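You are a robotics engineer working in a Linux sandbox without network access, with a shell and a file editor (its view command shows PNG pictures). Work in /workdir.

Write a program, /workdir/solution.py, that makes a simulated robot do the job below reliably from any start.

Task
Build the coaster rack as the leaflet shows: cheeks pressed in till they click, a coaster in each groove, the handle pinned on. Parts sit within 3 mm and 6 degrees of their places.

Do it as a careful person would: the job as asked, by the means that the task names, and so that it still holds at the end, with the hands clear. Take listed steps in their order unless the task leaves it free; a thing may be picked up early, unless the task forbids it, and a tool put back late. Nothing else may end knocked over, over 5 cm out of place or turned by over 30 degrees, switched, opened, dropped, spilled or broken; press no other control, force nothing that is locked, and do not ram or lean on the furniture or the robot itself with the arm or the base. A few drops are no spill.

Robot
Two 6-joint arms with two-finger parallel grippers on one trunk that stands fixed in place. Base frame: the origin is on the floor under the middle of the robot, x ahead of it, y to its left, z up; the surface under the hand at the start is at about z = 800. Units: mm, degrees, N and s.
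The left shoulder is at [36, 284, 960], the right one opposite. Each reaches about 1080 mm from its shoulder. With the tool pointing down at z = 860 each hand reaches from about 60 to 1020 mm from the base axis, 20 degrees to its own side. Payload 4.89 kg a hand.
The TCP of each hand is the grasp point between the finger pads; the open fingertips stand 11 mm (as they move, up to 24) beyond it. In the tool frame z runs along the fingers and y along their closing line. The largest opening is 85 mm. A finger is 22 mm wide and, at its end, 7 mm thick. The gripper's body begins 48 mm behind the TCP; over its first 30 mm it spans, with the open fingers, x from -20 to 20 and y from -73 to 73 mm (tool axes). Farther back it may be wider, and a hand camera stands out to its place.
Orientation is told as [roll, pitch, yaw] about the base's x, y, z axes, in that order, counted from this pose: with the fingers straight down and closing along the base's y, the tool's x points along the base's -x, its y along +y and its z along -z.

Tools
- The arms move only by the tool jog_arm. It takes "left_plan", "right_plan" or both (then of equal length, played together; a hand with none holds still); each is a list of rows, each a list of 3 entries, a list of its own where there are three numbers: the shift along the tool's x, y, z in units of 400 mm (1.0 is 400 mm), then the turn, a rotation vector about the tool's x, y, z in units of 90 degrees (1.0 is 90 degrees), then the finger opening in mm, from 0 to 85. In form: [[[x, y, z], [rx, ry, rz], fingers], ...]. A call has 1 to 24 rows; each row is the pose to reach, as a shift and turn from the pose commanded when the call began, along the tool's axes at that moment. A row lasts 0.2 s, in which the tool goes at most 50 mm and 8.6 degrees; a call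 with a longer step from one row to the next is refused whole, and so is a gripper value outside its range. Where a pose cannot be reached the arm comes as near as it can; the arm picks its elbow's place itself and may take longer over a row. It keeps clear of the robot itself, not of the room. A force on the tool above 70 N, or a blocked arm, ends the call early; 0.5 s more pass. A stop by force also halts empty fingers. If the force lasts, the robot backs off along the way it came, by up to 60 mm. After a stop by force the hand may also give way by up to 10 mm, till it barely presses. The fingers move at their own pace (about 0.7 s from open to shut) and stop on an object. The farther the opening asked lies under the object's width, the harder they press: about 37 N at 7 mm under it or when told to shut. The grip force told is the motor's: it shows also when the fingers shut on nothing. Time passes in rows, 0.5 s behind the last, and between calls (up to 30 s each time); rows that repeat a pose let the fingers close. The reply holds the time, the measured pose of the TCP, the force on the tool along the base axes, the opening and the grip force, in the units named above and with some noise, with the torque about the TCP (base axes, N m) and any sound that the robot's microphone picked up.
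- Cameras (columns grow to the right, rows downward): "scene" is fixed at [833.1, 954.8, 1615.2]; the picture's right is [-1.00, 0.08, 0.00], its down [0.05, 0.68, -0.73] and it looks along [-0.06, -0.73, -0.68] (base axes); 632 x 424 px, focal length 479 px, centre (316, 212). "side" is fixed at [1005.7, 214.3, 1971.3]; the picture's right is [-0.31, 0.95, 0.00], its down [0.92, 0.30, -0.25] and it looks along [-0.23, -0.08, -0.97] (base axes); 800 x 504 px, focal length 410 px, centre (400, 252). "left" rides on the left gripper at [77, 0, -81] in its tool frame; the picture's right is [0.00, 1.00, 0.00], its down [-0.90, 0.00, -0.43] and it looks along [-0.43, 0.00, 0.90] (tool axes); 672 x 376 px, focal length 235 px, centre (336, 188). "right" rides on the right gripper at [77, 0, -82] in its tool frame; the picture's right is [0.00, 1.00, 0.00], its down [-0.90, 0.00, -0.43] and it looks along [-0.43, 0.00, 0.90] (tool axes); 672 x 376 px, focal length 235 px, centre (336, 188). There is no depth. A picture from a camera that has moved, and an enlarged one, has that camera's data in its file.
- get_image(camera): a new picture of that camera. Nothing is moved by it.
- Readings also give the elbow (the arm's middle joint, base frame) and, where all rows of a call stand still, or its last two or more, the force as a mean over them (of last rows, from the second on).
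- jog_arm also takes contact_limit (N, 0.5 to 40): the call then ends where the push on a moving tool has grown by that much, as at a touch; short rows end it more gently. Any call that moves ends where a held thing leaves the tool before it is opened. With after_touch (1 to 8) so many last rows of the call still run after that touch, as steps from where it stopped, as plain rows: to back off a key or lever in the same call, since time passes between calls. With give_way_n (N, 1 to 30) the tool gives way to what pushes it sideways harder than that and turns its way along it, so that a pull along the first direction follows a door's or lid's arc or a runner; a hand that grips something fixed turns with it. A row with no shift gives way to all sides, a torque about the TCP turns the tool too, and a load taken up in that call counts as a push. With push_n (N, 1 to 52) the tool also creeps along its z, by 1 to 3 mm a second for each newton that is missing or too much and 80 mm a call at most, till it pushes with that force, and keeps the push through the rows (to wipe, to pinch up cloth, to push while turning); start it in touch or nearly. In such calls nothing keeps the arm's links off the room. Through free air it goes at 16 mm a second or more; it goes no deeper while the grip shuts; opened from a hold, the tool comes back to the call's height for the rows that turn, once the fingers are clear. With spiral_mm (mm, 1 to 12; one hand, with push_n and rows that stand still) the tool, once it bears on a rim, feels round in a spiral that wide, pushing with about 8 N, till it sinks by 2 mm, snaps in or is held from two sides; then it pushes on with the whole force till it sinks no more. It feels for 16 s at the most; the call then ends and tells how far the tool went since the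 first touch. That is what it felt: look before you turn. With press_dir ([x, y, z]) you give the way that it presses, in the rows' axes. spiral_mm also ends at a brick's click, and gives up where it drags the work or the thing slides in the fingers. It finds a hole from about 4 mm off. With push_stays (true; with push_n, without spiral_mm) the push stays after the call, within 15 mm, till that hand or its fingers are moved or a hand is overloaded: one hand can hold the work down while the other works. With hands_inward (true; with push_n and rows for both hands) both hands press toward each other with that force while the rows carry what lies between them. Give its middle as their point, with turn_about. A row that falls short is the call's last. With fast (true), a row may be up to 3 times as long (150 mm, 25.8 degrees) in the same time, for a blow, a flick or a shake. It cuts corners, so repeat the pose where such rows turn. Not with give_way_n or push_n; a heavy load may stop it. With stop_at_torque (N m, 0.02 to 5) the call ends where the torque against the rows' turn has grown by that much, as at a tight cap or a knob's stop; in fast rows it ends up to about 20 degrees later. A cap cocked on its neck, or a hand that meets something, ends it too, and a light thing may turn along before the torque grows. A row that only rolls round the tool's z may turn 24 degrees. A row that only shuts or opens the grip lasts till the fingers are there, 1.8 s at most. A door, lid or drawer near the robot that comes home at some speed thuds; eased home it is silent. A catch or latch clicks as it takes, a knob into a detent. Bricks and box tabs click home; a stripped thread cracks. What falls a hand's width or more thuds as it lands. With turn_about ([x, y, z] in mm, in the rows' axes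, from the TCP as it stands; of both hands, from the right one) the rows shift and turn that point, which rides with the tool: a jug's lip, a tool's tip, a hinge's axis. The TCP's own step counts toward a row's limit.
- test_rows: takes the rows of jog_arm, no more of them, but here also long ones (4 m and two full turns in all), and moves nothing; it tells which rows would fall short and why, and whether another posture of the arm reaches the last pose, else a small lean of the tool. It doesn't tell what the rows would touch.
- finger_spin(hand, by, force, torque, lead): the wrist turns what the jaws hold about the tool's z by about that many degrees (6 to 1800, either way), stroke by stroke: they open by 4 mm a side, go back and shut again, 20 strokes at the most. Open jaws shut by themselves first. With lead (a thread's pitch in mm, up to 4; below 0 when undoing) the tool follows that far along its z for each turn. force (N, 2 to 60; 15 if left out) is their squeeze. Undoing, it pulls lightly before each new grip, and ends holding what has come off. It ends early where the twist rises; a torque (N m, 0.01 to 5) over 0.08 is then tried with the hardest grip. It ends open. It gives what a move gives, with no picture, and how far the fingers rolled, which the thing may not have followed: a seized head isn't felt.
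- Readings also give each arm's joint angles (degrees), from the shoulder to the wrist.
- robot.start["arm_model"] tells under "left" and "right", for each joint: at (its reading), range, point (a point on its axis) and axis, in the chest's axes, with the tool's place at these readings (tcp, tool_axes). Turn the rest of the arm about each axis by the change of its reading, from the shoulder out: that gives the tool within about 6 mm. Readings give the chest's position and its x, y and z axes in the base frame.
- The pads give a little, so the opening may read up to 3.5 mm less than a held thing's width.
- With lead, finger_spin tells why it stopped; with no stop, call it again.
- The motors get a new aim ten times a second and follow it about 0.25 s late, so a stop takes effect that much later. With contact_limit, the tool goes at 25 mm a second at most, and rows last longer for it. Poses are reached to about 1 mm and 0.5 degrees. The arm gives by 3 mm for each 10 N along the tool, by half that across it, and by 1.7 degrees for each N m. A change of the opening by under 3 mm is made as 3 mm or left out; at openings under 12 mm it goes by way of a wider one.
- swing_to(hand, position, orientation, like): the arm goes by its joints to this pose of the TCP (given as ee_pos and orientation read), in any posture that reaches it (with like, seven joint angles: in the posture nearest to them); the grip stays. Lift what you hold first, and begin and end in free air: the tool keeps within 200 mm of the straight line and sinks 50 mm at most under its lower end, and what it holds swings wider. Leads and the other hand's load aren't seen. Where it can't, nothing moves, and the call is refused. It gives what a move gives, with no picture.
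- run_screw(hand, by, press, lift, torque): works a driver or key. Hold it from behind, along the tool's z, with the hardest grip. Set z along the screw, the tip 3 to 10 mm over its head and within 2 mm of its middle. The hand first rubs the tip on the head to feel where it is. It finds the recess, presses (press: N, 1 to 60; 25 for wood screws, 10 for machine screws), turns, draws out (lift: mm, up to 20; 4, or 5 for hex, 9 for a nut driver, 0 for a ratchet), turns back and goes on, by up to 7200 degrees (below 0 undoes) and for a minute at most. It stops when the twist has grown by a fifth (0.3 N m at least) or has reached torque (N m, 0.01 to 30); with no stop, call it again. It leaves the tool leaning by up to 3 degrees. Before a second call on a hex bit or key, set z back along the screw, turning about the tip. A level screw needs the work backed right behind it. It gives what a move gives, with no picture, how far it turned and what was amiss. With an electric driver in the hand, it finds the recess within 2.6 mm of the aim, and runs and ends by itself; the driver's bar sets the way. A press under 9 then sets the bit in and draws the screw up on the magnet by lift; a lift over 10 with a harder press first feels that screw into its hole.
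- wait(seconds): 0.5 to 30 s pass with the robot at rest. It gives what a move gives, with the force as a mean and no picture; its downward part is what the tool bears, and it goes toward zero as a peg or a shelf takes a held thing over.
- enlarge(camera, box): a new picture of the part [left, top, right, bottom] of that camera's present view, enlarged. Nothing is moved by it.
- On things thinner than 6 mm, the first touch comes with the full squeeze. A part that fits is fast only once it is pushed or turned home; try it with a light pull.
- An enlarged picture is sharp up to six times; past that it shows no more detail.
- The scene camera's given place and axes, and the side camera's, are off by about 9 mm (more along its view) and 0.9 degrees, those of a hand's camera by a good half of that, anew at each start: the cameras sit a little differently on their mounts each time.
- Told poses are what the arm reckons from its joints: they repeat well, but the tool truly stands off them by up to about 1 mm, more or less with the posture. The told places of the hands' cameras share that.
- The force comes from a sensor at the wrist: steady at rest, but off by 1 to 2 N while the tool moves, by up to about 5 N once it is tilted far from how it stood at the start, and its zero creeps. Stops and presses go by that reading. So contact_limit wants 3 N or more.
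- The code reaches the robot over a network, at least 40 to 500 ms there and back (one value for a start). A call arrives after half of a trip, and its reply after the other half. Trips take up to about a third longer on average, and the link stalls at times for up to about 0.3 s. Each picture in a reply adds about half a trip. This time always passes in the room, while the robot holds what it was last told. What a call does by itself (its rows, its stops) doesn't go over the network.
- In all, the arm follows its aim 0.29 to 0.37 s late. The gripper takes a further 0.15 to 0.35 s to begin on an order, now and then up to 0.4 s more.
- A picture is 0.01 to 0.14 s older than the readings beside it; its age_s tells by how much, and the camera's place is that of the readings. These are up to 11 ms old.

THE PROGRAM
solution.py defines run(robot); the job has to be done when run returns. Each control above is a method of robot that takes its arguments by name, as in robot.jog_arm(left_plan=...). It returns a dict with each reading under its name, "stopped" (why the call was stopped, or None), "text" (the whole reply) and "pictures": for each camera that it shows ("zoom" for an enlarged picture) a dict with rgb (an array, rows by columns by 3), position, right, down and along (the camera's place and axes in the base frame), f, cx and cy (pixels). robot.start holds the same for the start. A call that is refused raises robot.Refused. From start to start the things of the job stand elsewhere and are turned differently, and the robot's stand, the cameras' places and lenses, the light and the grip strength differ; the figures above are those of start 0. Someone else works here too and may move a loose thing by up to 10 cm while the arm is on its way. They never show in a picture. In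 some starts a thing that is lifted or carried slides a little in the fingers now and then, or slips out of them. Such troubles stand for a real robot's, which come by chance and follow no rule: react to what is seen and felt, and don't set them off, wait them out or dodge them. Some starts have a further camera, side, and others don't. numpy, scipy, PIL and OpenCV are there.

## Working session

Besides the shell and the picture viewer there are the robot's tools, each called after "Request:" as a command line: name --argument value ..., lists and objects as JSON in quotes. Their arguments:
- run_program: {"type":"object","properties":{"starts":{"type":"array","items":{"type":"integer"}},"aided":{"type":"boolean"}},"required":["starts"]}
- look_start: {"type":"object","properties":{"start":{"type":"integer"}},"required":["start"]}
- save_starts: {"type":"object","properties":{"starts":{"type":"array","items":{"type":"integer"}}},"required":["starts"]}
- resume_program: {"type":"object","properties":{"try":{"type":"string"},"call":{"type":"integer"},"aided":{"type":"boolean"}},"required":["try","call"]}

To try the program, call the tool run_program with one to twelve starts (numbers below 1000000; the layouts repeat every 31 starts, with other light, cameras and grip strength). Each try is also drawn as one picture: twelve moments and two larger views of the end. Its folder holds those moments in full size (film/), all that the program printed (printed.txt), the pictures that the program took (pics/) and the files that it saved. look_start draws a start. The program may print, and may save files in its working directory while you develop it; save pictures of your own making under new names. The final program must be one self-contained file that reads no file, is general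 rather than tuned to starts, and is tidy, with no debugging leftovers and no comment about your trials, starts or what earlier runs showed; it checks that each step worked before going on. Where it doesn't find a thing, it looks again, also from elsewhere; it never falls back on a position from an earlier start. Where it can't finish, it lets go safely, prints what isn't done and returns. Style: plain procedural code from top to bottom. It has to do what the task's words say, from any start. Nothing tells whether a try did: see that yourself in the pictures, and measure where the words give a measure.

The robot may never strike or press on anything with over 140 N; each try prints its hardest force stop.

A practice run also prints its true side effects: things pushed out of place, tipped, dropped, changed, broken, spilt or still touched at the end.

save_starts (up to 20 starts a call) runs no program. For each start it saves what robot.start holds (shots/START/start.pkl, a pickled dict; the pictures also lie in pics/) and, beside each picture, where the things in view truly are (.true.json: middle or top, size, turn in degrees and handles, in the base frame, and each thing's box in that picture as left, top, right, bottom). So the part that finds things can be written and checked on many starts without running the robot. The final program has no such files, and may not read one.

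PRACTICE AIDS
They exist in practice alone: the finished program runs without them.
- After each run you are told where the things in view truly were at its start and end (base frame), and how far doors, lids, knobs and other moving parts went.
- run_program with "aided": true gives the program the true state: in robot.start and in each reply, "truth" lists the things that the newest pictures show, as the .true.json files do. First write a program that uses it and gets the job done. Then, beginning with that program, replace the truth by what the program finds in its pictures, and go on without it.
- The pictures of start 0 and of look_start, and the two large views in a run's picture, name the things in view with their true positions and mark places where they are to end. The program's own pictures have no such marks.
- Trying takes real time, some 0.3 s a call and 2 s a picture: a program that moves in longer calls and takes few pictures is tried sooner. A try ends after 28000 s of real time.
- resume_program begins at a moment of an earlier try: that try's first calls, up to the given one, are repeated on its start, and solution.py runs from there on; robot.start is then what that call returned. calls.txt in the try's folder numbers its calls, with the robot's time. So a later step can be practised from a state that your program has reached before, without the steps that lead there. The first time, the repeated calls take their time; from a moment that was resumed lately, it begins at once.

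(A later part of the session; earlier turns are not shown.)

```bash
cd /workdir; ls; wc -l src/*; cat build.sh; cat src/j_build*
```

```text
L
S
__pycache__
build.sh
cal.pkl
cal0.npy
cloud.npy
ex1.py
ex10.py
ex11.py
ex2.py
ex3.py
ex4.py
ex5.py
ex6.py
ex7.py
ex8.py
ex9.py
lib0.py
lib1.py
lib2.py
pics
runs
shots
sol_028.py
solution.py
src
src_v1
src_v2
src_v3
start0
t1.py
t10.py
t11.py
t12.py
t13.py
t14.py
t15.py
t16.py
t17.py
t18.py
t19.py
t2.py
t20.py
t21.py
t22.py
t23.py
t24.py
t3.py
t4.py
t5.py
t6.py
t7.py
t8.py
t9.py
tools
view
   60 src/a_base.py
  130 src/b_arm.py
  138 src/c_shapes.py
  160 src/d_see.py
   76 src/e_sweep.py
   70 src/f_kinds.py
  166 src/g_room.py
  156 src/h_look.py
  232 src/i_carry.py
  319 src/j_build.py
   21 src/z_dev.py
 1528 total
#!/bin/sh
cd /workdir
if [ "$1" = final ]; then cat src/[a-y]_*.py | grep -v '#DEV' > solution.py; else cat src/[a-z]_*.py > solution.py; fi
python3 -m py_compile solution.py && wc -l solution.py


# ---------------------------------------------------------------- building

def take(job, part, plan):
    """Grips the part as planned, after a last look from just above it; tells whether it is held."""
    kind, part.sure = part.kind, False
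    hover = raised(job, plan.tool @ frame(z=-25), plan.tool[2, 3] + 54)
    if not travel(job, hover, plan.opening):
        note(job, 'NO TRAVEL')  #DEV
        return False
    view = snap(job, corners_of(kind, part.pose), 10)
    blockers = np.concatenate([FIXTURES, other_boxes(job, part)])
    pose, support = fit(job, [view], kind.shape, part.pose, [1.5, 1.5, .6, .7, .7, 1.5], (3, 2, 1.5, 1, .7), blockers)
    note(job, 'hover', kind.name, untwist(inv(part.pose) @ pose), round(support, 2), told(job, part, pose))  #DEV
    if support < .6:
        return False
    tool, part.pose = pose @ inv(part.pose) @ plan.tool @ frame(y=-job.skew), pose
    jog(job, [tool @ frame(z=-25), tool @ frame(z=-8)], step=5, hold=0, contact_limit=6) and jog(job, [tool], step=2.5, contact_limit=5)
    short = gap(measured(job), tool)[0]
    if short < max(2, bite(kind, plan.grip) / 3) and -4 < set_fingers(job, 0) - kind.width < 8:
        job.held, job.grip = part, inv(measured(job)) @ tool @ frame(y=job.skew) @ plan.grip
        note(job, 'took', kind.name, job.reading['left_gripper_width'], job.reading['left_grip_force'], untwist(inv(tool) @ measured(job)))  #DEV
        return plan.goal is not None or measure_grip(job, part) is not None
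    note(job, 'MISSED', kind.name, short, job.reading['left_gripper_width'])  #DEV
    set_fingers(job, plan.opening)
    jog(job, [tool @ frame(z=-25), hover], step=10, free=True)
    return False


def sight_rack(job, view, goal, blockers):
    """The goal as this picture shows the rack to stand."""
    rack = combined([(FOOT, FOOT_HOME)] + [(part.kind.shape, part.goal) for part in job.parts if part.done and part.kind is not COASTER_KIND])
    blockers = [FIXTURES, blockers] + [part.pose @ part.kind.shape.boxes for part in job.parts if part.done and part.kind is COASTER_KIND]
    shift, support = fit(job, [view], rack, np.eye(4), [1, 1, .4, .1, .1, .2], (2.5, 2, 1.5, 1, .7), np.concatenate(blockers), frame(*goal[:3, 3]))
    note(job, 'rack', (shift @ goal - goal)[:3, 3], round(support, 2))  #DEV
    return shift @ goal if support > .35 else goal


def corner_in(job, goal, grip, sides):
    """Finds the mortise with one corner of the tilted cheek, draws that into the mortise's corner and rights the cheek."""
    corner = frame(*np.multiply(sides, (6, 16)), -72)

    def tool(along, height, share):
        tilt = frame(*np.multiply(sides, along), 11 + height, 0, 7 * share * sides[0], -3 * share * sides[1])
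        return goal @ corner @ tilt @ inv(corner) @ inv(grip)

    if not jog(job, [tool(-2.4, 9, 1), tool(-2.4, 4, 1)], step=4, contact_limit=6):
        return False
    job.aim[job.side] = measured(job)
    jog(job, [tool(-2.4, -5, 1)], step=1.5, hold=0, contact_limit=3.5)
    depth = (measured(job) - tool(-2.4, 0, 1))[2, 3]
    note(job, 'corner', depth, job.reading['left_wrist_force'])  #DEV
    return jog(job, [tool(-2.4, depth - .7, 1), tool(2.2, depth - .9, 1), tool(2.2, depth - 2.4, .8), tool(1.5, depth - 3.4, .5),
                     tool(.5, depth - 4.4, 0)], step=2, hold=0, contact_limit=12)


FEELERS = ((0, 0), (1.3, 0), (-1.3, 0), (0, 1.6), (0, -1.6), (2.6, 0), (-2.6, 0), (0, 3.2), (0, -3.2))


def insert(job, part):
    """Feels the held part home, trying a little to the sides where it meets a rim; tells whether it is there."""
    kind, way = part.kind, part.goal[:3, :3] @ part.kind.way
    for feeler, sides in zip(FEELERS, itertools.cycle(((1, -1), (-1, -1), (1, 1), (-1, 1)))):
        looked = measure_grip(job, part, part.goal[None, :3, 3])
        if looked is None or not well_held(job, part):
            return False
        view, grip = looked
        goal = sight_rack(job, view, part.goal, measured(job) @ grip @ kind.shape.boxes) @ frame(*feeler @ kind.sideways)
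        tool, job.aim[job.side] = goal @ inv(grip), measured(job)
        if kind is CHEEK_KIND:
            lined = corner_in(job, goal, grip, sides)
        elif lined := jog(job, [shifted(tool, way * (6 - kind.lead))], step=4, contact_limit=6):
            job.aim[job.side] = measured(job)
            jog(job, [shifted(tool, way * (7 - kind.lead))], hold=0)
        if lined:
            jog(job, [shifted(tool, way * 5)], step=2.2, hold=0, contact_limit=5)
        short = (tool - measured(job))[:3, 3] @ way
        note(job, 'fed', kind.name, feeler, 'short', round(short, 1), untwist(inv(tool) @ measured(job)), job.reading['left_wrist_force'])  #DEV
        if not holding(job, part) or short < 5:
            return True
        jog(job, [shifted(tool, -way * kind.lead)], step=6)
    part.goal = None
    return False


def well_held(job, part):
    """Whether the part sits deep enough in the fingers, and so that the hand has room at its goal."""
    grip = frame(y=-job.grip[1, 3]) @ job.grip
    return (part.goal is not None and bite(part.kind, grip) >= part.kind.bite
            and suits(job, part.kind, make_room(other_boxes(job, part)), part.goal, grip, 3))


def press(job, depth):
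    """Pushes straight down by so much more, and eases off again; tells whether something clicked."""
    start = job.aim[job.side]
    jog(job, [shifted(start, -UP * depth)], step=1)
    jog(job, [shifted(measured(job), UP * .5)], step=4)
    note(job, 'pressed', job.heard, (measured(job) - start)[:3, 3])  #DEV
    return 'snap' in job.heard or 'click' in job.heard


def press_on_top(job, part):
    """Presses a cheek that stands in its mortise with the shut fingers, harder each time, till it clicks."""
    top = part.pose @ frame(z=72 + finger_reach(0))
    top = frame(*top[:3, 3], 90) @ DOWN
    for depth in (9, 13):
        if not part.clicked and travel(job, shifted(top, UP * 25), 0):
            jog(job, [shifted(top, -UP * 6)], step=3, hold=0, contact_limit=5)
            part.clicked = press(job, depth)
    jog(job, [shifted(top, UP * 40)], 26, free=True)
    part.sure = False


def check_placed(job, part):
    """Measures a part at its goal against the rack; returns how well the picture bears that out."""
    kind, view = part.kind, snap(job, corners_of(part.kind, part.goal), 25)
    goal = sight_rack(job, view, part.goal, part.goal @ kind.shape.boxes)
    starts = [goal @ frame(*(0, y, 0) - back * kind.way) for back in (0, 5) for y in (0, 4, -4, 8, -8, 12, -12)]
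    pose, support = best_fit(job, [view], kind.shape, [goal] if job.held else starts, [2, 2, .4, .5, .7, .7],
                             (2.5, 2, 1.5, 1, .7), np.concatenate([FIXTURES, other_boxes(job, part)]), enough=.8)
    part.pose, part.sure = part.goal @ inv(goal) @ pose, support > .74
    note(job, 'placed', part.kind.name, untwist(inv(goal) @ pose), round(support, 2), told(job, part, part.pose))  #DEV
    return support


def centre_in_groove(job, part):
    """Slides the held coaster along its groove till it stands in the middle."""
    for _ in range(2):
        if (measured(job) @ job.grip - part.goal)[2, 3] > 2.8 or check_placed(job, part) < .62:
            return
        start, miss = job.aim[job.side], (part.goal - part.pose)[1, 3]
        if abs(miss) < 1:
            return
        jog(job, [shifted(start, (0, 0, 2)), shifted(start, (0, miss, 2)), shifted(start, (0, miss, .5))], step=2)


def goal_reached(job, part, within):
    """The free goal that the part sits at, or None."""
    for goal, twin in itertools.product(free_goals(job, part), part.kind.twins):
        distance, angle = gap(part.pose @ twin, goal)
        if distance < within and angle < 2 * within:
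            return goal
    return None


def move_aside(job, part, dearest):
    """Sets a loose part on a free spot, if there is one from where it costs less than that to take it."""
    for _ in range(12):
        if job.held:
            put_aside(job, part)
            if not job.held:
                return
            continue
        if not part.sure:
            locate(job, part)
        plan = plan_hold(job, part.kind, part.pose, make_room(other_boxes(job, part)))
        if plan is None and nudge(job, part):
            continue
        spot = plan and free_spot(job, part, plan.tool @ plan.grip, plan.grip)
        if spot is None or spot.plan.cost > dearest:
            return
        note(job, 'loose plan', part.kind.name, plan.cost, untwist(inv(plan.grip)), plan.opening)  #DEV
        take(job, part, plan)
    if job.held:
        raise Stuck(f'a {part.kind.name} could not be moved aside')


def plan_nudge(job, part, room):
    """Where to set the shut fingers beside a part that is hemmed in, and the shift that frees it; or None."""
    kind, body, hand = part.kind, place(part.pose, part.kind.cloud), hand_cloud(0)
    for length, turn in itertools.product((26, 50, 85, 130, 190), range(0, 360, 90)):
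        lane = frame(*part.pose[:2, 3], 0, heading_of(part.pose) + turn)
        path = np.linspace(0, length, length // 2)[:, None] * lane[:3, 0]
        end = shifted(part.pose, path[-1])
        if (np.diff([sunk(room[-2], body + shift) for shift in path]).max() > 2.5
                or not (-300 < end[0, 3] < 365 and -110 < end[1, 3] < 135)
                or not plan_hold(job, kind, resting(kind, room[-2], end), room)):
            continue
        face, options = place(inv(lane), body), []
        face = face[abs(face[:, 1]) < 16]
        top = face[face[:, 0] < face[:, 0].min() + 6, 2].max()
        for y, depth, yaw, pitch, roll in itertools.product((0, 4, -4, 8, -8), (9, 6, 3.5), (0, 180), *[(0, 15, -15)] * 2):
            tool = frame(0, y, top - depth, 0, pitch, roll) @ frame(z=finger_reach(0), yaw=yaw) @ DOWN
            tips = place(tool, hand)
            tool = lane @ frame(face[:, 0].min() - tips[tips[:, 2] < top + 2, 0].max() - 4) @ tool
            cost = crowding(room, (place(tool, hand) + path[::3, None]).reshape(-1, 3))
            options.append((cost + abs(y) / 4 + (9 - depth) / 2 + (abs(pitch) + abs(roll)) / 10, tool))
        for cost, tool in sorted(options, key=lambda option: option[0]):
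            if cost < np.inf and all(reachable(job, room, shifted(tool, shift), 30) for shift in path[[0, -1]]):
                return tool, path[-1]
    return None


def nudge(job, part):
    """Pushes a lying part that the fingers cannot get round to where they can; tells whether there was a way to."""
    plan = None if part.kind.stands else plan_nudge(job, part, make_room(other_boxes(job, part)))
    note(job, 'nudge plan', plan and (untwist(plan[0]), plan[1]))  #DEV
    if plan is None or not travel(job, shifted(plan[0], UP * 30), 0):
        return False
    (tool, shift), part.sure = plan, False
    if jog(job, [tool], step=4, contact_limit=5):
        jog(job, [shifted(tool, shift * (1 + 4 / norm(shift)))], step=4, contact_limit=6)
        part.pose = shifted(part.pose, (measured(job) - tool)[:3, 3])
    note(job, 'nudged', (measured(job) - tool)[:3, 3], job.reading['left_wrist_force'])  #DEV
    clear = shifted(job.aim[job.side], -2 * shift / norm(shift))
    jog(job, [clear, shifted(clear, UP * 30)], step=10, free=True)
    return True


def clear_the_way(job):
    """Moves aside the loose parts that lie in the way of others, or that would be hard to take at their turn."""
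    for part in job.parts:
        if not part.kind.stands and part.pose is not None:
            now, later = make_room(other_boxes(job, part)), make_room(other_boxes(job, part, part.step))
            plans = plan_hold(job, part.kind, part.pose, now), plan_hold(job, part.kind, part.pose, later, part.goals)
            cost_now, cost_later = (plan.cost if plan else 99 for plan in plans)
            note(job, 'hemmed?', part.kind.name, round(cost_now, 1), round(cost_later, 1), sunk(later[3], place(part.pose, part.kind.cloud)))  #DEV
            if sunk(later[3], place(part.pose, part.kind.cloud)) > 60:
                move_aside(job, part, np.inf)
            elif cost_later > max(cost_now + 4, 11):
                move_aside(job, part, cost_later - 4)
            part.sure = False


def look_over_coasters(job):
    """Sees once more that each coaster stands right, as the handle will bar the way to them."""
    coasters = [part for part in job.parts if part.kind is COASTER_KIND]
    for part in coasters:
        if go_over(job, part.goal[:3, 3] + UP * 40, 210):
            part.done = False
            check_placed(job, part)
            fit_part(job, part)


def fit_part(job, part):
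    """Brings one part home and makes sure that it sits there."""
    kind, within, job.heard, job.headroom = part.kind, 2.3, '', 0
    for _ in range(30):
        if job.held and not well_held(job, part):
            put_aside(job, part)
        elif job.held:
            if carry(job, part, led_up(kind, part.goal)) and insert(job, part):
                if kind is CHEEK_KIND:
                    part.clicked = press(job, 9)
                if kind is COASTER_KIND:
                    centre_in_groove(job, part)
                let_go(job, part)
                if not part.clicked:
                    check_placed(job, part)
        elif part.clicked:
            part.pose, part.done = part.goal, True
            return
        elif not part.sure:
            locate(job, part)
        elif (goal := goal_reached(job, part, within)) is None:
            room = make_room(other_boxes(job, part))
            plan = plan_hold(job, kind, part.pose, room, free_goals(job, part)) or plan_hold(job, kind, part.pose, room)
            note(job, 'plan', kind.name, plan and (round(plan.cost, 1), untwist(inv(plan.grip)), plan.opening, plan.goal is not None and plan.goal[0, 3]))  #DEV
            if plan:
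                part.goal = plan.goal
                take(job, part, plan)
            elif within < 3:
                within, part.sure = 3, False
            elif not nudge(job, part):
                raise Stuck(f'a {kind.name} lies where the fingers cannot get at it')
        elif kind is CHEEK_KIND:
            part.goal = goal
            press_on_top(job, part)
            if not part.clicked:
                raise Stuck('a cheek did not click')
        else:
            part.goal, part.done = goal, True
            return
    raise Stuck(f'a {kind.name} would not go home')


BENCH_HEIGHT = 800


def begin(robot):
    start = robot.start
    job = SimpleNamespace(robot=robot, reading=start, side='left', origin=np.eye(4), lens=np.eye(4), held=None, heard='', skew=0, headroom=0,
                          arm=start['arm_model']['left'], chest=frame(*start['chest position']), parts=make_parts(),
                          wide=make_view(start['pictures']['left']), opening={'left': 85, 'right': 85})
    job.chest[:3, :3] = np.transpose(start['chest axes'])
    job.aim = {side: measured(job, side) for side in job.opening}
    job.mount = inv(job.aim['left']) @ job.wide.camera
    return job


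def run(robot):
    job = begin(robot)
    try:
        jog(job, [lifted(job.aim['right'], 1180), frame(160, -230, 1180) @ DOWN], side='right')
        jog(job, [lifted(job.aim['left'], 1130)], free=True)
        find_kit(job)
        views = calibrate(job)
        for part in job.parts:
            if part.pose is None:
                part.pose = next(iter(spot(job, part, views)), None)
        for part in job.parts:
            if part.pose is not None and not part.sure:
                look_closely(job, part)
        for part in job.parts:
            if part.step in (0, 2):
                clear_the_way(job)
            if part.kind is HANDLE_KIND:
                look_over_coasters(job)
            fit_part(job, part)
    except (Stuck, robot.Refused) as trouble:
        print(f'Stopped: {trouble}. Not fitted:', ', '.join(part.kind.name for part in job.parts if not part.done))
        if job.held:
            set_down(job, 180)
            let_go(job, job.held)
    finally:  #DEV
        verdict(job)  #DEV
        dump(job)  #DEV
    jog(job, [lifted(job.aim['left'], 230)])
```

```bash
cd /workdir; cat src/a_* src/b_* src/c_*
```

```text
import functools
import itertools
from types import SimpleNamespace

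import cv2
import numpy as np
from scipy.ndimage import maximum_filter1d
from scipy.optimize import least_squares
from scipy.sparse import coo_matrix
from scipy.sparse.csgraph import dijkstra
from scipy.spatial.transform import Rotation


class Stuck(Exception):
    """The job cannot go on."""


# ---------------------------------------------------------------- frames

def frame(x=0, y=0, z=0, yaw=0, pitch=0, roll=0):
    pose = np.eye(4)
    pose[:3, :3] = Rotation.from_euler('xyz', [roll, pitch, yaw], degrees=True).as_matrix()
    pose[:3, 3] = x, y, z
    return pose


def twist(six):
    """The pose of a shift (mm) and a rotation vector (degrees)."""
    pose = np.eye(4)
    pose[:3, :3] = cv2.Rodrigues(np.radians(np.asarray(six[3:], float)))[0]
    pose[:3, 3] = six[:3]
    return pose


def untwist(pose):
    return np.r_[pose[:3, 3], Rotation.from_matrix(pose[:3, :3]).as_rotvec(degrees=True)]


def place(pose, points):
    return np.asarray(points, float) @ pose[:3, :3].T + pose[:3, 3]


def shifted(pose, shift):
    return frame(*shift) @ pose


def heading_of(pose):
    return np.degrees(np.arctan2(pose[1, 0], pose[0, 0]))


def gap(a, b):
    """Distance and angle between two poses."""
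    six = untwist(inv(a) @ b)
    return norm(six[:3]), norm(six[3:])


inv, norm = np.linalg.inv, np.linalg.norm
DOWN = frame(pitch=180)
UP = np.array([0., 0., 1.])
NOTHING = np.zeros((0, 4, 4))


# ---------------------------------------------------------------- the arms

def measured(job, side=None):
    side = side or job.side
    roll, pitch, yaw = job.reading[side + '_orientation']
    return inv(job.origin) @ frame(*job.reading[side + '_ee_pos'], yaw, pitch, roll) @ DOWN


def arm_chain(job, joints):
    """The tool's pose and each joint's point and axis at these joint angles."""
    model, pose, points, axes = job.arm, inv(job.origin) @ job.chest, [], []
    for point, axis, turn in zip(np.array(model['point']), np.array(model['axis']), joints - model['at']):
        points.append(place(pose, point))
        axes.append(pose[:3, :3] @ axis)
        pose = pose @ twist([*point, *(axis * turn)]) @ twist([*-point, 0, 0, 0])
    tool = np.eye(4)
    tool[:3, :3], tool[:3, 3] = np.transpose(model['tool_axes']), model['tcp']
    return pose @ tool, np.array(points), np.array(axes)


def solve_joints(job, pose, leeway=0):
    """Joint angles for a tool pose in the arm's present posture, its elbow neither straight nor folded; or None."""
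    joints = np.array(job.reading[job.side + '_joint angles'], float)
    for _ in range(25):
        tool, points, axes = arm_chain(job, joints)
        miss = np.r_[pose[:3, 3] - tool[:3, 3],
                     200 * Rotation.from_matrix(pose[:3, :3] @ tool[:3, :3].T).as_rotvec()]
        if norm(miss) < 1:
            joints[6] = (joints[6] + 180) % 360 - 180
            low, high = np.transpose(job.arm['range'])
            margin = np.minimum(3 - leeway, high - low)
            within = np.all((joints >= low + margin) & (joints <= high - margin))
            return joints if within and 18 - 3.5 * leeway < joints[3] < 150 + 1.5 * leeway else None
        slopes = np.c_[np.cross(axes, tool[:3, 3] - points), 200 * axes].T
        change = np.degrees(np.linalg.solve(slopes.T @ slopes + 50 * np.eye(7), slopes.T @ miss))
        joints += np.clip(change, -STRIDE, STRIDE)
    return None


STRIDE = np.array([20, 12, 0, 15, 20, 20, 90])


def between(start, end, step):
    """Evenly spaced poses on the straight way from start to end."""
    six = untwist(inv(start) @ end)
    count = int(max(1, np.ceil(norm(six[:3]) / step), np.ceil(norm(six[3:]) / 8)))
    return [start @ twist(six * k / count) for k in range(1, count + 1)]


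def rows_to(start, poses, opening):
    sixes = [untwist(inv(start) @ pose) for pose in poses]
    return [[(six[:3] / 400).tolist(), (six[3:] / 90).tolist(), float(opening)] for six in sixes]


def jog(job, way, opening=None, step=35, hold=2, free=False, side=None, **options):
    """Moves the tool through the poses of way; tells whether it got to the end.

    Rows count from the commanded pose, so that pose is kept in job.aim. With
    free, the way ends in free air and the aim is drawn toward the reading.
    """
    side = side or job.side
    if opening is not None:
        job.opening[side] = opening
    poses = [job.aim[side]]
    for pose in way:
        poses += between(poses[-1], pose, step)
    poses = poses[1:] + poses[-1:] * hold
    while poses:
        start = job.aim[side]
        count = min(len(poses), 24 if len(poses) <= 24 else 21)
        while gap(start, poses[count - 1])[1] > 150:
            count -= 1
        batch, poses = poses[:count], poses[count:]
        job.reading = job.robot.jog_arm(**{side + '_plan': rows_to(start, batch, job.opening[side])}, **options)
        job.heard += str(job.reading.get('heard') or '')
        now = measured(job, side)
        note(job, 'stop', str(job.reading['stopped'])[:70].replace('the force on the tool changed by as much as was asked', 'touch').replace('(left hand)', ''), job.reading[side + '_wrist_force']) if job.reading['stopped'] else 0  #DEV
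        note(job, 'short', [v for k, v in job.reading.items() if 'out of reach' in k], job.reading['left_joint angles']) if any('out of reach' in key for key in job.reading) else 0  #DEV
        if 'left the tool' in (job.reading['stopped'] or ''):
            job.aim[side] = now
            return False
        if job.reading['stopped']:
            line = [fine for a, b in zip([start] + batch, batch) for fine in [a] + between(a, b, .25)]
            job.aim[side] = min(line, key=lambda pose: norm(pose[:3, 3] - now[:3, 3]))
            return False
        if any('out of reach' in key for key in job.reading):
            job.aim[side] = now
            return False
        job.aim[side] = batch[-1]
    if free:
        error = untwist(inv(job.aim[side]) @ now)
        share = 1 if norm(error[:3]) > 1.3 or norm(error[3:]) > .7 else .4
        job.aim[side] = job.aim[side] @ twist(share * error)
    return True


def set_fingers(job, opening):
    jog(job, [job.aim[job.side]], opening, hold=1)
    return job.reading[job.side + '_gripper_width']


def swing(job, start, end):
    """The poses that the tool passes when its joints go evenly from start to end, with their angles; or None."""
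    first, last = solve_joints(job, start, 5), solve_joints(job, end, 3)
    if first is None or last is None:
        return None
    count = int(max(abs(last - first).max() / 8, gap(start, end)[0] / 30)) + 1
    angles = np.linspace(first, last, count + 1)[1:]
    return [arm_chain(job, joints)[0] for joints in angles[:-1]] + [end], angles


def lifted(pose, height):
    return shifted(pose, UP * max(0, height - pose[2, 3]))


def shoulder(job):
    return place(inv(job.origin) @ job.chest, job.arm['point'][0])


def raised(job, pose, height):
    """The pose lifted to the height, and leaning as far as the arm's reach asks."""
    high = lifted(pose, height)
    axis = np.cross(UP, shoulder(job) - pose[:3, 3])
    for lean in (0, 5, -5, 10, -10, 16, -16, 24, 32):
        leaning = high @ twist([0, 0, 0, *high[:3, :3].T @ axis * lean / norm(axis)])
        if solve_joints(job, leaning, 0 if lean else 1) is not None:
            return leaning
    return high


# ---------------------------------------------------------------- shapes

def box(x0, x1, y0, y1, z0, z1):
    """A box, as the matrix that maps the cube from -1 to 1 onto it."""
    return frame((x0 + x1) / 2, (y0 + y1) / 2, (z0 + z1) / 2) @ np.diag(
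        [abs(x1 - x0) / 2, abs(y1 - y0) / 2, abs(z1 - z0) / 2, 1])


CORNERS = np.array(list(itertools.product((-1, 1), repeat=3)))


def cloud(boxes, spacing):
    """Points all over the faces of the boxes."""
    points = []
    for cube in boxes:
        counts = np.ceil(2 * norm(cube[:3, :3], axis=0) / spacing).astype(int) + 1
        grid = np.array(list(itertools.product(*[np.linspace(-1, 1, count) for count in counts])))
        points.append(place(cube, grid[abs(grid).max(1) == 1]))
    return np.concatenate(points)


def rectangle(u, v, half_u, half_v):
    return [(u - half_u, v - half_v), (u + half_u, v - half_v), (u + half_u, v + half_v), (u - half_u, v + half_v)]


def mirrored(half):
    return half + [(-u, v) for u, v in half[::-1]]


def prism_edges(outline, axis, half):
    """Edges of an anticlockwise outline drawn out along an axis: two ends and two face normals each."""
    along, edges = np.eye(3)[axis], []
    corners = np.insert(np.array(outline, float), axis, 0, axis=1)
    sides = np.diff(outline, axis=0, append=outline[:1])
    normals = np.insert(sides[:, ::-1] * [1, -1] / norm(sides, axis=1)[:, None], axis, 0, axis=1)
    for i in range(len(outline)):
        j = (i + 1) % len(outline)
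        for out in (along, -along):
            edges.append([corners[i] + half * out, corners[j] + half * out, normals[i], out])
        if sides[i, 0] * sides[j, 1] > sides[i, 1] * sides[j, 0]:
            edges.append([corners[j] - half * along, corners[j] + half * along, normals[i], normals[j]])
    return edges


def hole_edges(outline, axis, level):
    corners = np.insert(np.array(outline, float), axis, level, axis=1)
    out = np.eye(3)[axis] * np.sign(level)
    return [[a, b, out, out] for a, b in zip(corners, np.roll(corners, 1, axis=0))]


def bar_edges(profile, axis):
    """Edges of a bar along an axis whose oblong section follows a profile of (place, half width, half depth)."""
    profile = np.array([(profile[0][0], 0, 0), *profile, (profile[-1][0], 0, 0)], float)
    steps, edges = np.diff(profile, axis=0), []
    faces = []
    for side in (1, 2):
        normals = np.zeros_like(steps)
        normals[:, 0], normals[:, side] = -steps[:, side], steps[:, 0] + 1e-9
        faces.append(normals / norm(normals, axis=1)[:, None])
        for i in range(1, len(steps)):
            before, after = faces[-1][i - 1:i + 1]
            if before @ after < .99:
                flip = [1, 1, -1] if side == 1 else [1, -1, 1]
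                edges += [np.array([profile[i], profile[i] * flip, before, after]) * [1, s, s] for s in (1, -1)]
    for i, signs in itertools.product(range(len(steps)), itertools.product((1, -1), repeat=2)):
        if faces[0][i] @ faces[1][i] < .9:
            edges.append(np.array([profile[i], profile[i + 1], faces[0][i], faces[1][i]]) * [1, *signs])
    return list(np.roll(edges, axis, axis=2))


def shape(edges, boxes):
    return SimpleNamespace(edges=np.array(edges, float), boxes=np.array(boxes))


def combined(members):
    """One shape out of several (shape, pose)."""
    edges = [np.concatenate([place(pose, one.edges[:, :2]), one.edges[:, 2:] @ pose[:3, :3].T], axis=1)
             for one, pose in members]
    return shape(np.concatenate(edges), np.concatenate([pose @ one.boxes for one, pose in members]))


# The parts, each about its middle; the pin about the middle of its head, with its tip toward +x.
FOOT = shape(
    prism_edges(mirrored([(95, -10), (95, 10), (51.5, 10), (51.5, -2), (38.5, -2), (38.5, 10),
                          (21.5, 10), (21.5, -2), (8.5, -2), (8.5, 10)]), 1, 28)
    + hole_edges(rectangle(79, 0, 6.3, 16.3), 2, 10) + hole_edges(rectangle(-79, 0, 6.3, 16.3), 2, 10),
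    [box(-95, 95, -28, 28, -10, -2)] + [box(a, b, -28, 28, -3, 10) for a, b in
                                        ((-95, -51.5), (-38.5, -21.5), (-8.5, 8.5), (21.5, 38.5), (51.5, 95))])
CHEEK = shape(
    bar_edges([(-72, 6, 16), (-61, 6, 16), (-61, 6, 28), (39, 6, 28), (39, 6, 12), (70, 6, 12), (72, 4, 10)], 2)
    + hole_edges(rectangle(0, 55.6, 4.5, 4.5), 0, 6) + hole_edges(rectangle(0, 55.6, 4.5, 4.5), 0, -6),
    [box(-6, 6, -28, 28, -61, 39), box(-6, 6, -12, 12, 38, 70), box(-4, 4, -10, 10, 69, 72),
     box(-6, 6, -16, 16, -72, -60)])
COASTER = shape(prism_edges(rectangle(0, 0, 47.5, 47.5), 0, 6), [box(-6, 6, -47.5, 47.5, -47.5, 47.5)])
HANDLE = shape(
    prism_edges(rectangle(0, 0, 95, 22), 2, 6)
    + [edge for x in (-79, 79) for z in (-6, 6) for edge in hole_edges(rectangle(x, 0, 6.5, 12.5), 2, z)],
    [box(-72.5, 72.5, -22, 22, -6, 6)] + [cube for side in (-1, 1) for cube in (
        box(side * 85.5, side * 95, -22, 22, -6, 6), box(-95, 95, side * 12.5, side * 22, -6, 6))])
PIN = shape(
    bar_edges([(-7.5, 7, 7), (-6.5, 8, 8), (6.5, 8, 8), (7.5, 7, 7), (7.5, 4, 4), (41.5, 4, 4), (43.5, 2.3, 2.3)], 0),
    [box(-6.5, 6.5, -8, 8, -8, 8), box(-7.5, 7.5, -7, 7, -7, 7), box(7, 41.5, -4, 4, -4, 4)])

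# The kit as it is delivered, in the frame of its board: x toward the cheeks, y toward the back, z from the bench.
FOOT_HOME = frame(0, -28, 19)
CHEEK_HOMES = [frame(x, 0, 84) for x in (156, 204)]
COASTER_HOMES = [frame(x, 0, 59.5) for x in (-161, -197, -233, -269)]
KIT = combined([(FOOT, FOOT_HOME)] + [(CHEEK, home) for home in CHEEK_HOMES]
               + [(COASTER, home) for home in COASTER_HOMES])
FIXTURES = np.array(
    [box(-300, 300, -92, 92, 0, 9), box(138, 222, -27, 27, 9, 23), box(-286, -143, -30, 30, 9, 23)]
    + [box(side * 62, side * 104, -65, 9, 9, 17) for side in (-1, 1)]
    + [box(x - 4, x + 4, 40, 87, 9, 16) for x in (-50, 50)]
    + [box(x - 5, x + 5, y - 11, y + 11, 9, 13) for x, y in ((254, 40), (278, -40))])


def finger_reach(opening):
    """How far the fingertips stand beyond the TCP."""
    return np.interp(opening, [24, 44, 55, 70, 85], [24, 22.5, 20, 16.5, 11])


def hand_boxes(opening):
    half, tip = opening / 2, finger_reach(opening)
    links = np.interp(opening, [0, 85], [58, 73])
    boxes = [box(-20, 20, -38, 38, -80, -48)]
    for side in (-1, 1):
        boxes += [box(-11, 11, side * half, side * (half + 7), tip - 38, tip),
                  box(-9, 9, side * (half + 6), side * (half + 13), tip - 40, tip - 6),
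                  box(-17, 17, side * (half + 3), side * (half + 13.5), tip - 60, tip - 38),
                  box(-14, 14, side * (half + 13), side * (half + 31), tip - 60, tip - 45),
                  box(-20, 20, side * 12, side * max(half + 31, (half + 31 + links) / 2), -62, tip - 60),
                  box(-20, 20, side * 12, side * links, -88, -62)]
    return np.array(boxes)


WRIST = np.array([box(-42, 42, -42, 42, -190, -78), box(40, 100, -18, 18, -120, -76), box(-60, -36, -15, 15, -125, -80)])
```

```bash
cd /workdir; cat src/d_* src/e_* src/f_*
```

```text
# ---------------------------------------------------------------- seeing

def make_view(picture):
    """A picture with its camera; where that rides on the working hand, hand is to hold the boxes of the gripper."""
    camera = np.eye(4)
    u, _, v = np.linalg.svd(np.transpose([picture['right'], picture['down'], picture['along']]))
    camera[:3, :3], camera[:3, 3] = u @ v, picture['position']
    return SimpleNamespace(rgb=np.asarray(picture['rgb'], np.float32), camera=camera, f=picture['f'],
                           centre=np.array([picture['cx'], picture['cy']]), hand=None)


def eye(job, view):
    return inv(job.origin) @ view.camera @ (np.eye(4) if view.hand is None else job.lens)


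def pixels(view, seen):
    """Array positions (column, row) of points given in the camera's frame."""
    return view.centre - .5 + view.f * seen[..., :2] / np.maximum(seen[..., 2:], 1e-3)


def inside(view, spots, border=0):
    return np.all((spots >= border) & (spots <= np.array(view.rgb.shape[1::-1]) - 1 - border), axis=-1)


def sample(image, spots):
    flat = spots.reshape(len(spots), -1, 2).astype(np.float32)
    values = cv2.remap(image, flat[..., 0], flat[..., 1], cv2.INTER_LINEAR, borderMode=cv2.BORDER_REPLICATE)
    return values.reshape(spots.shape[:-1] + image.shape[2:])


def hidden(points, origin, boxes):
    """Which points one of the boxes hides from origin."""
    mask = np.zeros(len(points), bool)
    for cube, half in zip(inv(boxes), norm(boxes[:, :3, :3], axis=1)):
        start = place(cube, points)
        ray = place(cube, origin) - start + 1e-9
        near, far = (.3 / half - 1 - start) / ray, (1 - .3 / half - start) / ray
        mask |= np.maximum(np.minimum(near, far).max(1), 0) < np.minimum(np.maximum(near, far).min(1), 1)
    return mask


def edge_points(job, view, model, pose, blockers):
    """Points on the model's edges that the view shows: place, direction, edge number, whether on the outline."""
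    camera = eye(job, view)
    a, b, normal1, normal2 = model.edges.transpose(1, 0, 2)
    sight = place(inv(pose), camera[:3, 3]) - (a + b) / 2
    distance = norm(sight, axis=1)
    facing = np.array([(normal1 * sight).sum(1), (normal2 * sight).sum(1)]) / distance
    length = norm(np.cross(b - a, sight), axis=1) / distance ** 2 * view.f
    counts = np.where(facing.max(0) > .03, np.minimum(np.maximum(length // 7, np.minimum(length // 3.5, 3)), 30), 0).astype(int)
    number = np.repeat(np.arange(len(counts)), counts)
    share = (np.arange(len(number)) - np.repeat(np.cumsum(counts) - counts, counts) + 1) / (counts[number] + 1)
    points = a[number] + share[:, None] * (b - a)[number]
    world = place(pose, points)
    keep = inside(view, pixels(view, place(inv(camera) @ pose, points)), 5)
    boxes = [pose @ model.boxes, blockers]
    if view.hand is not None:
        boxes.append(inv(job.origin) @ view.hand)
    keep[keep] = ~hidden(world[keep], camera[:3, 3], np.concatenate(boxes))
    direction = (b - a) / norm(b - a, axis=1)[:, None]
    return points[keep], direction[number[keep]], number[keep], (facing.min(0) < .03)[number[keep]]


def colour_steps(view, spots, across, reach):
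    """The strength of the step in colour at each half pixel across each spot, and those offsets."""
    offsets = np.arange(-np.ceil(reach) - 2, np.ceil(reach) + 2.1, .5)
    along = across[:, ::-1] * [1, -1]
    grid = (spots[:, None, None] + offsets[:, None, None] * across[:, None, None]
            + np.arange(-2, 3)[:, None] * along[:, None, None])
    profile = np.sqrt(sample(view.rgb, grid).mean(2) + 16)
    return norm(profile[:, 3:] - profile[:, :-3], axis=2), offsets[:-3] + .75


def best_slide(view, spots, across, reach):
    """The slide of all spots together that brings the most of them onto edges."""
    steps, offsets = colour_steps(view, spots, across, 1.5 * reach)
    line = np.linspace(-reach, reach, 2 * min(int(reach), 20) + 1)
    slides = np.array(list(itertools.product(line, line)))
    columns = np.round(2 * (across @ slides.T - offsets[0])).astype(int)
    votes = np.take_along_axis(cv2.GaussianBlur(np.minimum(steps, 1.5), (0, 1), max(1.5, reach / 10)), columns, 1).mean(0)
    return slides[np.argmax(votes * (1 - .1 * (norm(slides, axis=1) / reach) ** 2))]


def find_edges(view, spots, across, reach):
    """Searches up to reach pixels across each spot for an edge: its offset and its strength."""
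    steps, offsets = colour_steps(view, spots, across, reach)
    peak = (steps[:, 1:-1] >= steps[:, :-2]) & (steps[:, 1:-1] > steps[:, 2:]) & (abs(offsets[1:-1]) <= reach + .5)
    merit = peak * np.sqrt(steps[:, 1:-1]) * np.exp(-.5 * (offsets[1:-1] / reach) ** 2)
    best, row = merit.argmax(1) + 1, np.arange(len(spots))
    before, top, after = steps[row, best - 1], steps[row, best], steps[row, best + 1]
    offset = offsets[best] + .25 * (before - after) / np.minimum(before - 2 * top + after, -1e-6)
    return offset, np.where(merit.max(1) > 0, top, 0)


def fit(job, views, model, pose, play, reaches, blockers, pivot=None, lens_play=1e-4):
    """Draws the model's pose onto the edges in the views.

    play is how far the pose may be off (mm and degrees along pivot's axes) and
    reaches how far to search in each round (mm). With lens_play the camera's
    seat on the hand is corrected as well. Returns the pose and the share of
    the model's visible edges that the pictures bear out.
    """
    pivot = pose if pivot is None else pivot
    carried, lens = inv(pivot) @ pose, job.lens
    stiffness = np.diag(1 / np.r_[play, np.ones(6) * lens_play] ** 2)
    change, support = np.zeros(12), 0
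    for reach in reaches:
        slopes, misses, weights, limits, borne = [], [], [], [], []
        for view in views:
            points, directions, number, outline = edge_points(job, view, model, pose, blockers)
            if len(points) < 3:
                continue
            to_camera = inv(eye(job, view)) @ pose
            seen = place(to_camera, points)
            spots = pixels(view, seen)
            along = pixels(view, place(to_camera, points + .1 * directions)) - spots
            across = along[:, ::-1] * [-1, 1] / norm(along, axis=1)[:, None]
            scale = view.f / seen[:, 2]
            span, slide = max(2., reach * np.median(scale)), np.zeros(2)
            if reach > 5:
                span, slide = max(2., span / 4), best_slide(view, spots, across, span)
            offset, strength = find_edges(view, spots + slide, across, span)
            offset += across @ slide
            pull = scale[:, None] * np.c_[across, -(across * seen[:, :2]).sum(1) / seen[:, 2]]
            on_pivot = pull @ (to_camera @ inv(carried))[:3, :3]
            slopes.append(np.c_[on_pivot, np.radians(np.cross(place(carried, points), on_pivot)),
                                -pull, -np.radians(np.cross(seen, pull))])
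            noise = .3 + .15 * scale
            crowd = np.maximum(1, np.bincount(number)[number] / 3) ** .8
            clear = np.clip(strength / .35 - .5, 0, 1)
            worth = np.where(outline, 1, .5) / crowd
            misses.append(offset)
            weights.append(clear * worth / noise ** 2)
            limits.append(np.maximum(noise, span / 4))
            borne.append(np.c_[clear * np.exp(-(offset / noise / 2) ** 2), worth])
        if not slopes:
            return pose, 0
        slopes, misses, weights, limits, borne = map(np.concatenate, (slopes, misses, weights, limits, borne))
        support = borne[:, 0] @ borne[:, 1] / (borne[:, 1].sum() + 1)
        step = np.zeros(12)
        for spread in (20, 6, 3, 2, 1, 1):
            trust = weights / (1 + ((misses - slopes @ step) / (spread * limits)) ** 2) ** 2
            step = np.linalg.solve(slopes.T @ (slopes * trust[:, None]) + stiffness,
                                   slopes.T @ (trust * misses) - stiffness @ change)
        change += step
        pose = pivot @ twist(change[:6]) @ carried
        job.lens = lens @ twist(change[6:])
    return pose, support


def best_fit(job, views, model, starts, play, reaches, blockers, pivot=None, enough=1):
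    """Fits from each start in turn, till one is good enough, and keeps the best."""
    results = []
    for start in starts:
        results.append(fit(job, views, model, start, play, reaches, blockers, pivot))
        if results[-1][1] >= enough:
            break
    return max(results, key=lambda result: result[1])


def ramp(value, zero, one):
    return np.clip((value - zero) / (one - zero), 0, 1)


GREY, PINE, OILED, WALNUT = range(4)


def tints(view):
    """How much each pixel looks like bare bench or board, pine, oiled wood and the pins' dark wood."""
    light = np.log(cv2.GaussianBlur(view.rgb, (0, 0), .7) + 8)
    hues = -np.diff(light, axis=2)
    lit, white = hues[light.mean(2) > 4][::5], np.array([.05, .05])
    for spread in (.25, .15, .1, .1):
        near = lit[norm(lit - white, axis=1) < spread]
        white = np.median(near, axis=0) if len(near) else white
    red, yellow = (hues - white).transpose(2, 0, 1)
    wood = ramp(yellow, .1, .22) * ramp(red - yellow, .02, -.06)
    return np.dstack([ramp(np.hypot(red, yellow), .2, .1), wood * ramp(red, .27, .2), wood * ramp(red, .17, .24),
                      ramp(red - .6 * abs(yellow), .04, .11) * ramp(red, .45, .33)]).astype(np.float32)


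def open_ground(job, view, boxes):
    """The pixels that none of the boxes covers."""
    mask = np.ones(view.rgb.shape[:2], np.float32)
    if view.hand is not None:
        boxes = np.concatenate([boxes, inv(job.origin) @ view.hand])
    for cube in inv(eye(job, view)) @ boxes:
        corners = place(cube, CORNERS)
        if corners[:, 2].min() > 1:
            cv2.fillConvexPoly(mask, cv2.convexHull(pixels(view, corners).round().astype(np.int32)), 0)
    return mask


def marks_at(tint, weight, xs, ys, zs):
    """Marks (x, y, z, tint, weight) on a grid that share one weight."""
    points = np.array(list(itertools.product(xs, ys, zs)), float)
    return np.c_[points, np.full(len(points), tint), np.full(len(points), weight / len(points))]


def sweep(job, views, marks, centre, half, cell, yaws, blockers=NOTHING, count=1, apart=30):
    """The best poses, with their scores, of a pattern of coloured marks that is slid and turned around centre."""
    rim = int(norm(marks[:, :2], axis=1).max() / cell) + 2
    size = np.array(half) // cell
    grid = np.dstack(np.meshgrid(*[np.arange(-n - rim, n + rim + 1) * cell for n in size], [0]))
    grid = grid.reshape(grid.shape[0], -1, 3)
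    pictures = [np.dstack([2 * tints(view) - 1, np.ones(view.rgb.shape[:2], np.float32)])
                * open_ground(job, view, blockers)[..., None] for view in views]
    layers = {}
    for z in set(marks[:, 2]):
        total = 0
        for view, picture in zip(views, pictures):
            spots = pixels(view, place(inv(eye(job, view)) @ centre, grid + UP * z))
            total = total + sample(picture, spots) * inside(view, spots)[..., None]
        layers[z] = np.ascontiguousarray((total[..., :4] / np.maximum(total[..., 4:], 1)).transpose(2, 0, 1))
    scores = np.zeros((len(yaws), 2 * size[1] + 1, 2 * size[0] + 1), np.float32)
    for score, yaw in zip(scores, yaws):
        cells = np.round(place(frame(yaw=yaw), marks[:, :3])[:, :2] / cell).astype(int) + rim
        for (i, j), (z, tint, weight) in zip(cells, marks[:, 2:]):
            score += np.float32(weight) * layers[z][int(tint), j:j + score.shape[0], i:i + score.shape[1]]
    best, turn, found = scores.max(0), scores.argmax(0), []
    for _ in range(count):
        j, i = np.unravel_index(best.argmax(), best.shape)
        found.append((centre @ frame(*(np.array([i, j]) - size) * cell, 0, yaws[turn[j, i]]), float(best[j, i])))
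        cv2.circle(best, (int(i), int(j)), apart // cell, -9, -1)
    return found


KIT_MARKS = np.concatenate([
    marks_at(PINE, .25, range(-90, 91, 20), (-50, -28, -6), (25,)),
    marks_at(PINE, .2, (156, 204), (-20, 0, 20), (45, 75, 105)),
    marks_at(OILED, .25, (-161, -197, -233, -269), (-40, 0, 40), (45, 75, 105)),
    marks_at(GREY, .15, range(-100, 101, 20), (-68, 14), (20,)),
    marks_at(GREY, .1, (-108, 108), (-50, -28, -6), (20,)),
    marks_at(GREY, .05, range(-280, 281, 40), (-85,), (9,))])


# ---------------------------------------------------------------- the kinds of parts

@functools.cache
def hand_cloud(*openings):
    return np.concatenate([cloud(hand_boxes(opening), 7) for opening in openings] + [cloud(WRIST, 11)])


def make_kind(holds, **facts):
    """holds are rows of the fingertips' place in the part, the hand's heading and tilt, its opening and a cost."""
    floor = cloud(facts['shape'].boxes, 99)[:, 2].min()
    holds = [SimpleNamespace(pose=frame(*tips, heading, tilt) @ frame(z=finger_reach(facts['width'])) @ DOWN,
                             opening=opening, cost=cost, jut=max(0, floor - tips[2]))
             for tips, heading, tilt, opening, cost in holds]
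    return SimpleNamespace(holds=holds, cloud=cloud(facts['shape'].boxes, 4), **facts)


def plate_marks(tint, half, heights):
    return np.concatenate([marks_at(tint, .7, (-3, 3), np.linspace(-half, half, 7), heights),
                           marks_at(tint, -.3, (0,), (-half - 16, half + 16), heights)])


# twins: turns that leave the part the same.  gives: degrees it may be left to roll as the fingers close.
# leans: pitches and rolls it may rest at.  bite: the least overlap of the pads.  base: the patch it stands on.
# way and lead: in which direction it goes home, and from how far.  sideways: the axes across that direction.
CHEEK_KIND = make_kind(
    name='cheek', shape=CHEEK, width=12, twins=[frame(), frame(yaw=180)], askew=([0], [0]), leans=([0], [0]),
    holds=[((0, 0, 36), 90, tilt, 26, -tilt / 4) for tilt in (0, -8, -16)],
    marks=plate_marks(PINE, 20, (40, 75, 110)), bite=14, footprint=(10, 20), base=(10, 20), perch=9, fall=0, plain=99, stands=True, stretch=3, way=-UP, lead=21, sideways=np.eye(3)[[0, 1]])
COASTER_KIND = make_kind(
    name='coaster', shape=COASTER, width=12, askew=([0], [0]), leans=([0], [0]),
    twins=[frame(yaw=yaw, roll=roll) for yaw in (0, 180) for roll in (0, 90, 180, 270)],
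    holds=[((0, y, 47.5 - depth), 90, tilt, opening, (33 - depth) / 3 + abs(y) / 20 + abs(tilt) / 12 + 2 * (20 - opening))
           for y in (0, 16, -16, -30, -37) for depth in (33, 28, 23, 18) for tilt in (0, 8, -8, -14, -20, -27)
           for opening in (20, 16.5)],
    marks=plate_marks(OILED, 40, (30, 60, 90)), bite=12, footprint=(9, 48), base=(9, 24), perch=9, fall=0, plain=99, stands=True, stretch=4, way=-UP, lead=22, sideways=np.eye(3)[[0, 1]] * [1, .3, 1])
HANDLE_KIND = make_kind(
    name='handle', shape=HANDLE, width=44, askew=([3, 9, 15, 21, 27], [0]), leans=(range(-12, 13, 2), range(-36, 37, 3)),
    twins=[frame(yaw=yaw, roll=roll) for yaw in (0, 180) for roll in (0, 180)],
    holds=[((x, 0, z), heading, tilt, opening, abs(x) / (20 if (x > 0) == (heading > 0) else 10)
            + .7 * max(0, z + 3) + (z + 11) / 6 + abs(tilt) / 10 + (55 - opening) / 3)
           for x in (0, -20, 20, -38, 38, -55, 55, -72, 72) for z in (-3, -1, 1, -5.5, -8, -11) for heading in (0, 180)
           for tilt in (0, -14, 14) for opening in (55, 50)],
    marks=np.concatenate([marks_at(PINE, .7, range(-90, 91, 10), (-15, -5, 5, 15), (20,)),
                          marks_at(PINE, -.15, range(-90, 91, 10), (-32, 32), (20,)),
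                          marks_at(PINE, -.15, (-104, 104), (-15, -5, 5, 15), (20,))]),
    bite=3.5, footprint=(95, 22), base=(7, 12), perch=23, fall=16, plain=3.5, stands=False, stretch=20, way=-UP, lead=42, sideways=np.eye(3)[[0, 1]])
PIN_KIND = make_kind(
    name='pin', shape=PIN, width=16, askew=([10, 25, 45], [0, -18, 18, -36, 36]), leans=(range(-11, 28, 2), range(-45, 45, 9)),
    twins=[frame(roll=roll) for roll in (0, 90, 180, 270)],
    holds=[((-5, 0, z), heading, tilt, opening, (z + 4) / 2 + (180 - heading) / 120 + abs(tilt) / 12 + (30 - opening) / 5)
           for z in (-4, -2, 0, 2, 3.5) for heading in (180, 0) for tilt in range(-50, 51, 10) for opening in (30, 23)],
    marks=np.concatenate([marks_at(WALNUT, .35, (-5, 0, 5), (-6, -2, 2, 6), (13,)),
                          marks_at(WALNUT, .35, range(10, 39, 3), (-1.5, 1.5), (13,)),
                          marks_at(WALNUT, -.15, range(15, 44, 4), (-9, 9), (13,)),
                          marks_at(WALNUT, -.075, (-6, 0, 6), (-15, 15), (13,)),
                          marks_at(WALNUT, -.075, (-15, 52), (-5, 0, 5), (13,))]),
    bite=3.5, footprint=(50, 16), base=(50, 16), perch=9, fall=5, plain=1.6, stands=False, stretch=20, way=np.array([1., 0, 0]), lead=43, sideways=np.eye(3)[[2, 1]] * 1.3)


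def make_parts():
    """The parts in the leaflet's order, each with where it is delivered and where it may go."""
    holes = [frame(102.5, -28, 145.4, 180), frame(-102.5, -28, 145.4)]
    rows = ([(CHEEK_KIND, home, [frame(x, -28, 90)]) for home, x in zip(CHEEK_HOMES, (-79, 79))]
            + [(COASTER_KIND, home, [frame(x, -28, 64.5)]) for home, x in zip(COASTER_HOMES, (45, -45, 15, -15))]
            + [(HANDLE_KIND, None, [frame(0, -28, 135)]), (PIN_KIND, None, holes), (PIN_KIND, None, holes)])
    return [SimpleNamespace(kind=kind, pose=pose, goals=goals, step=step, sure=pose is not None, done=False,
                            goal=None, clicked=False)
            for step, (kind, pose, goals) in enumerate(rows)]
```

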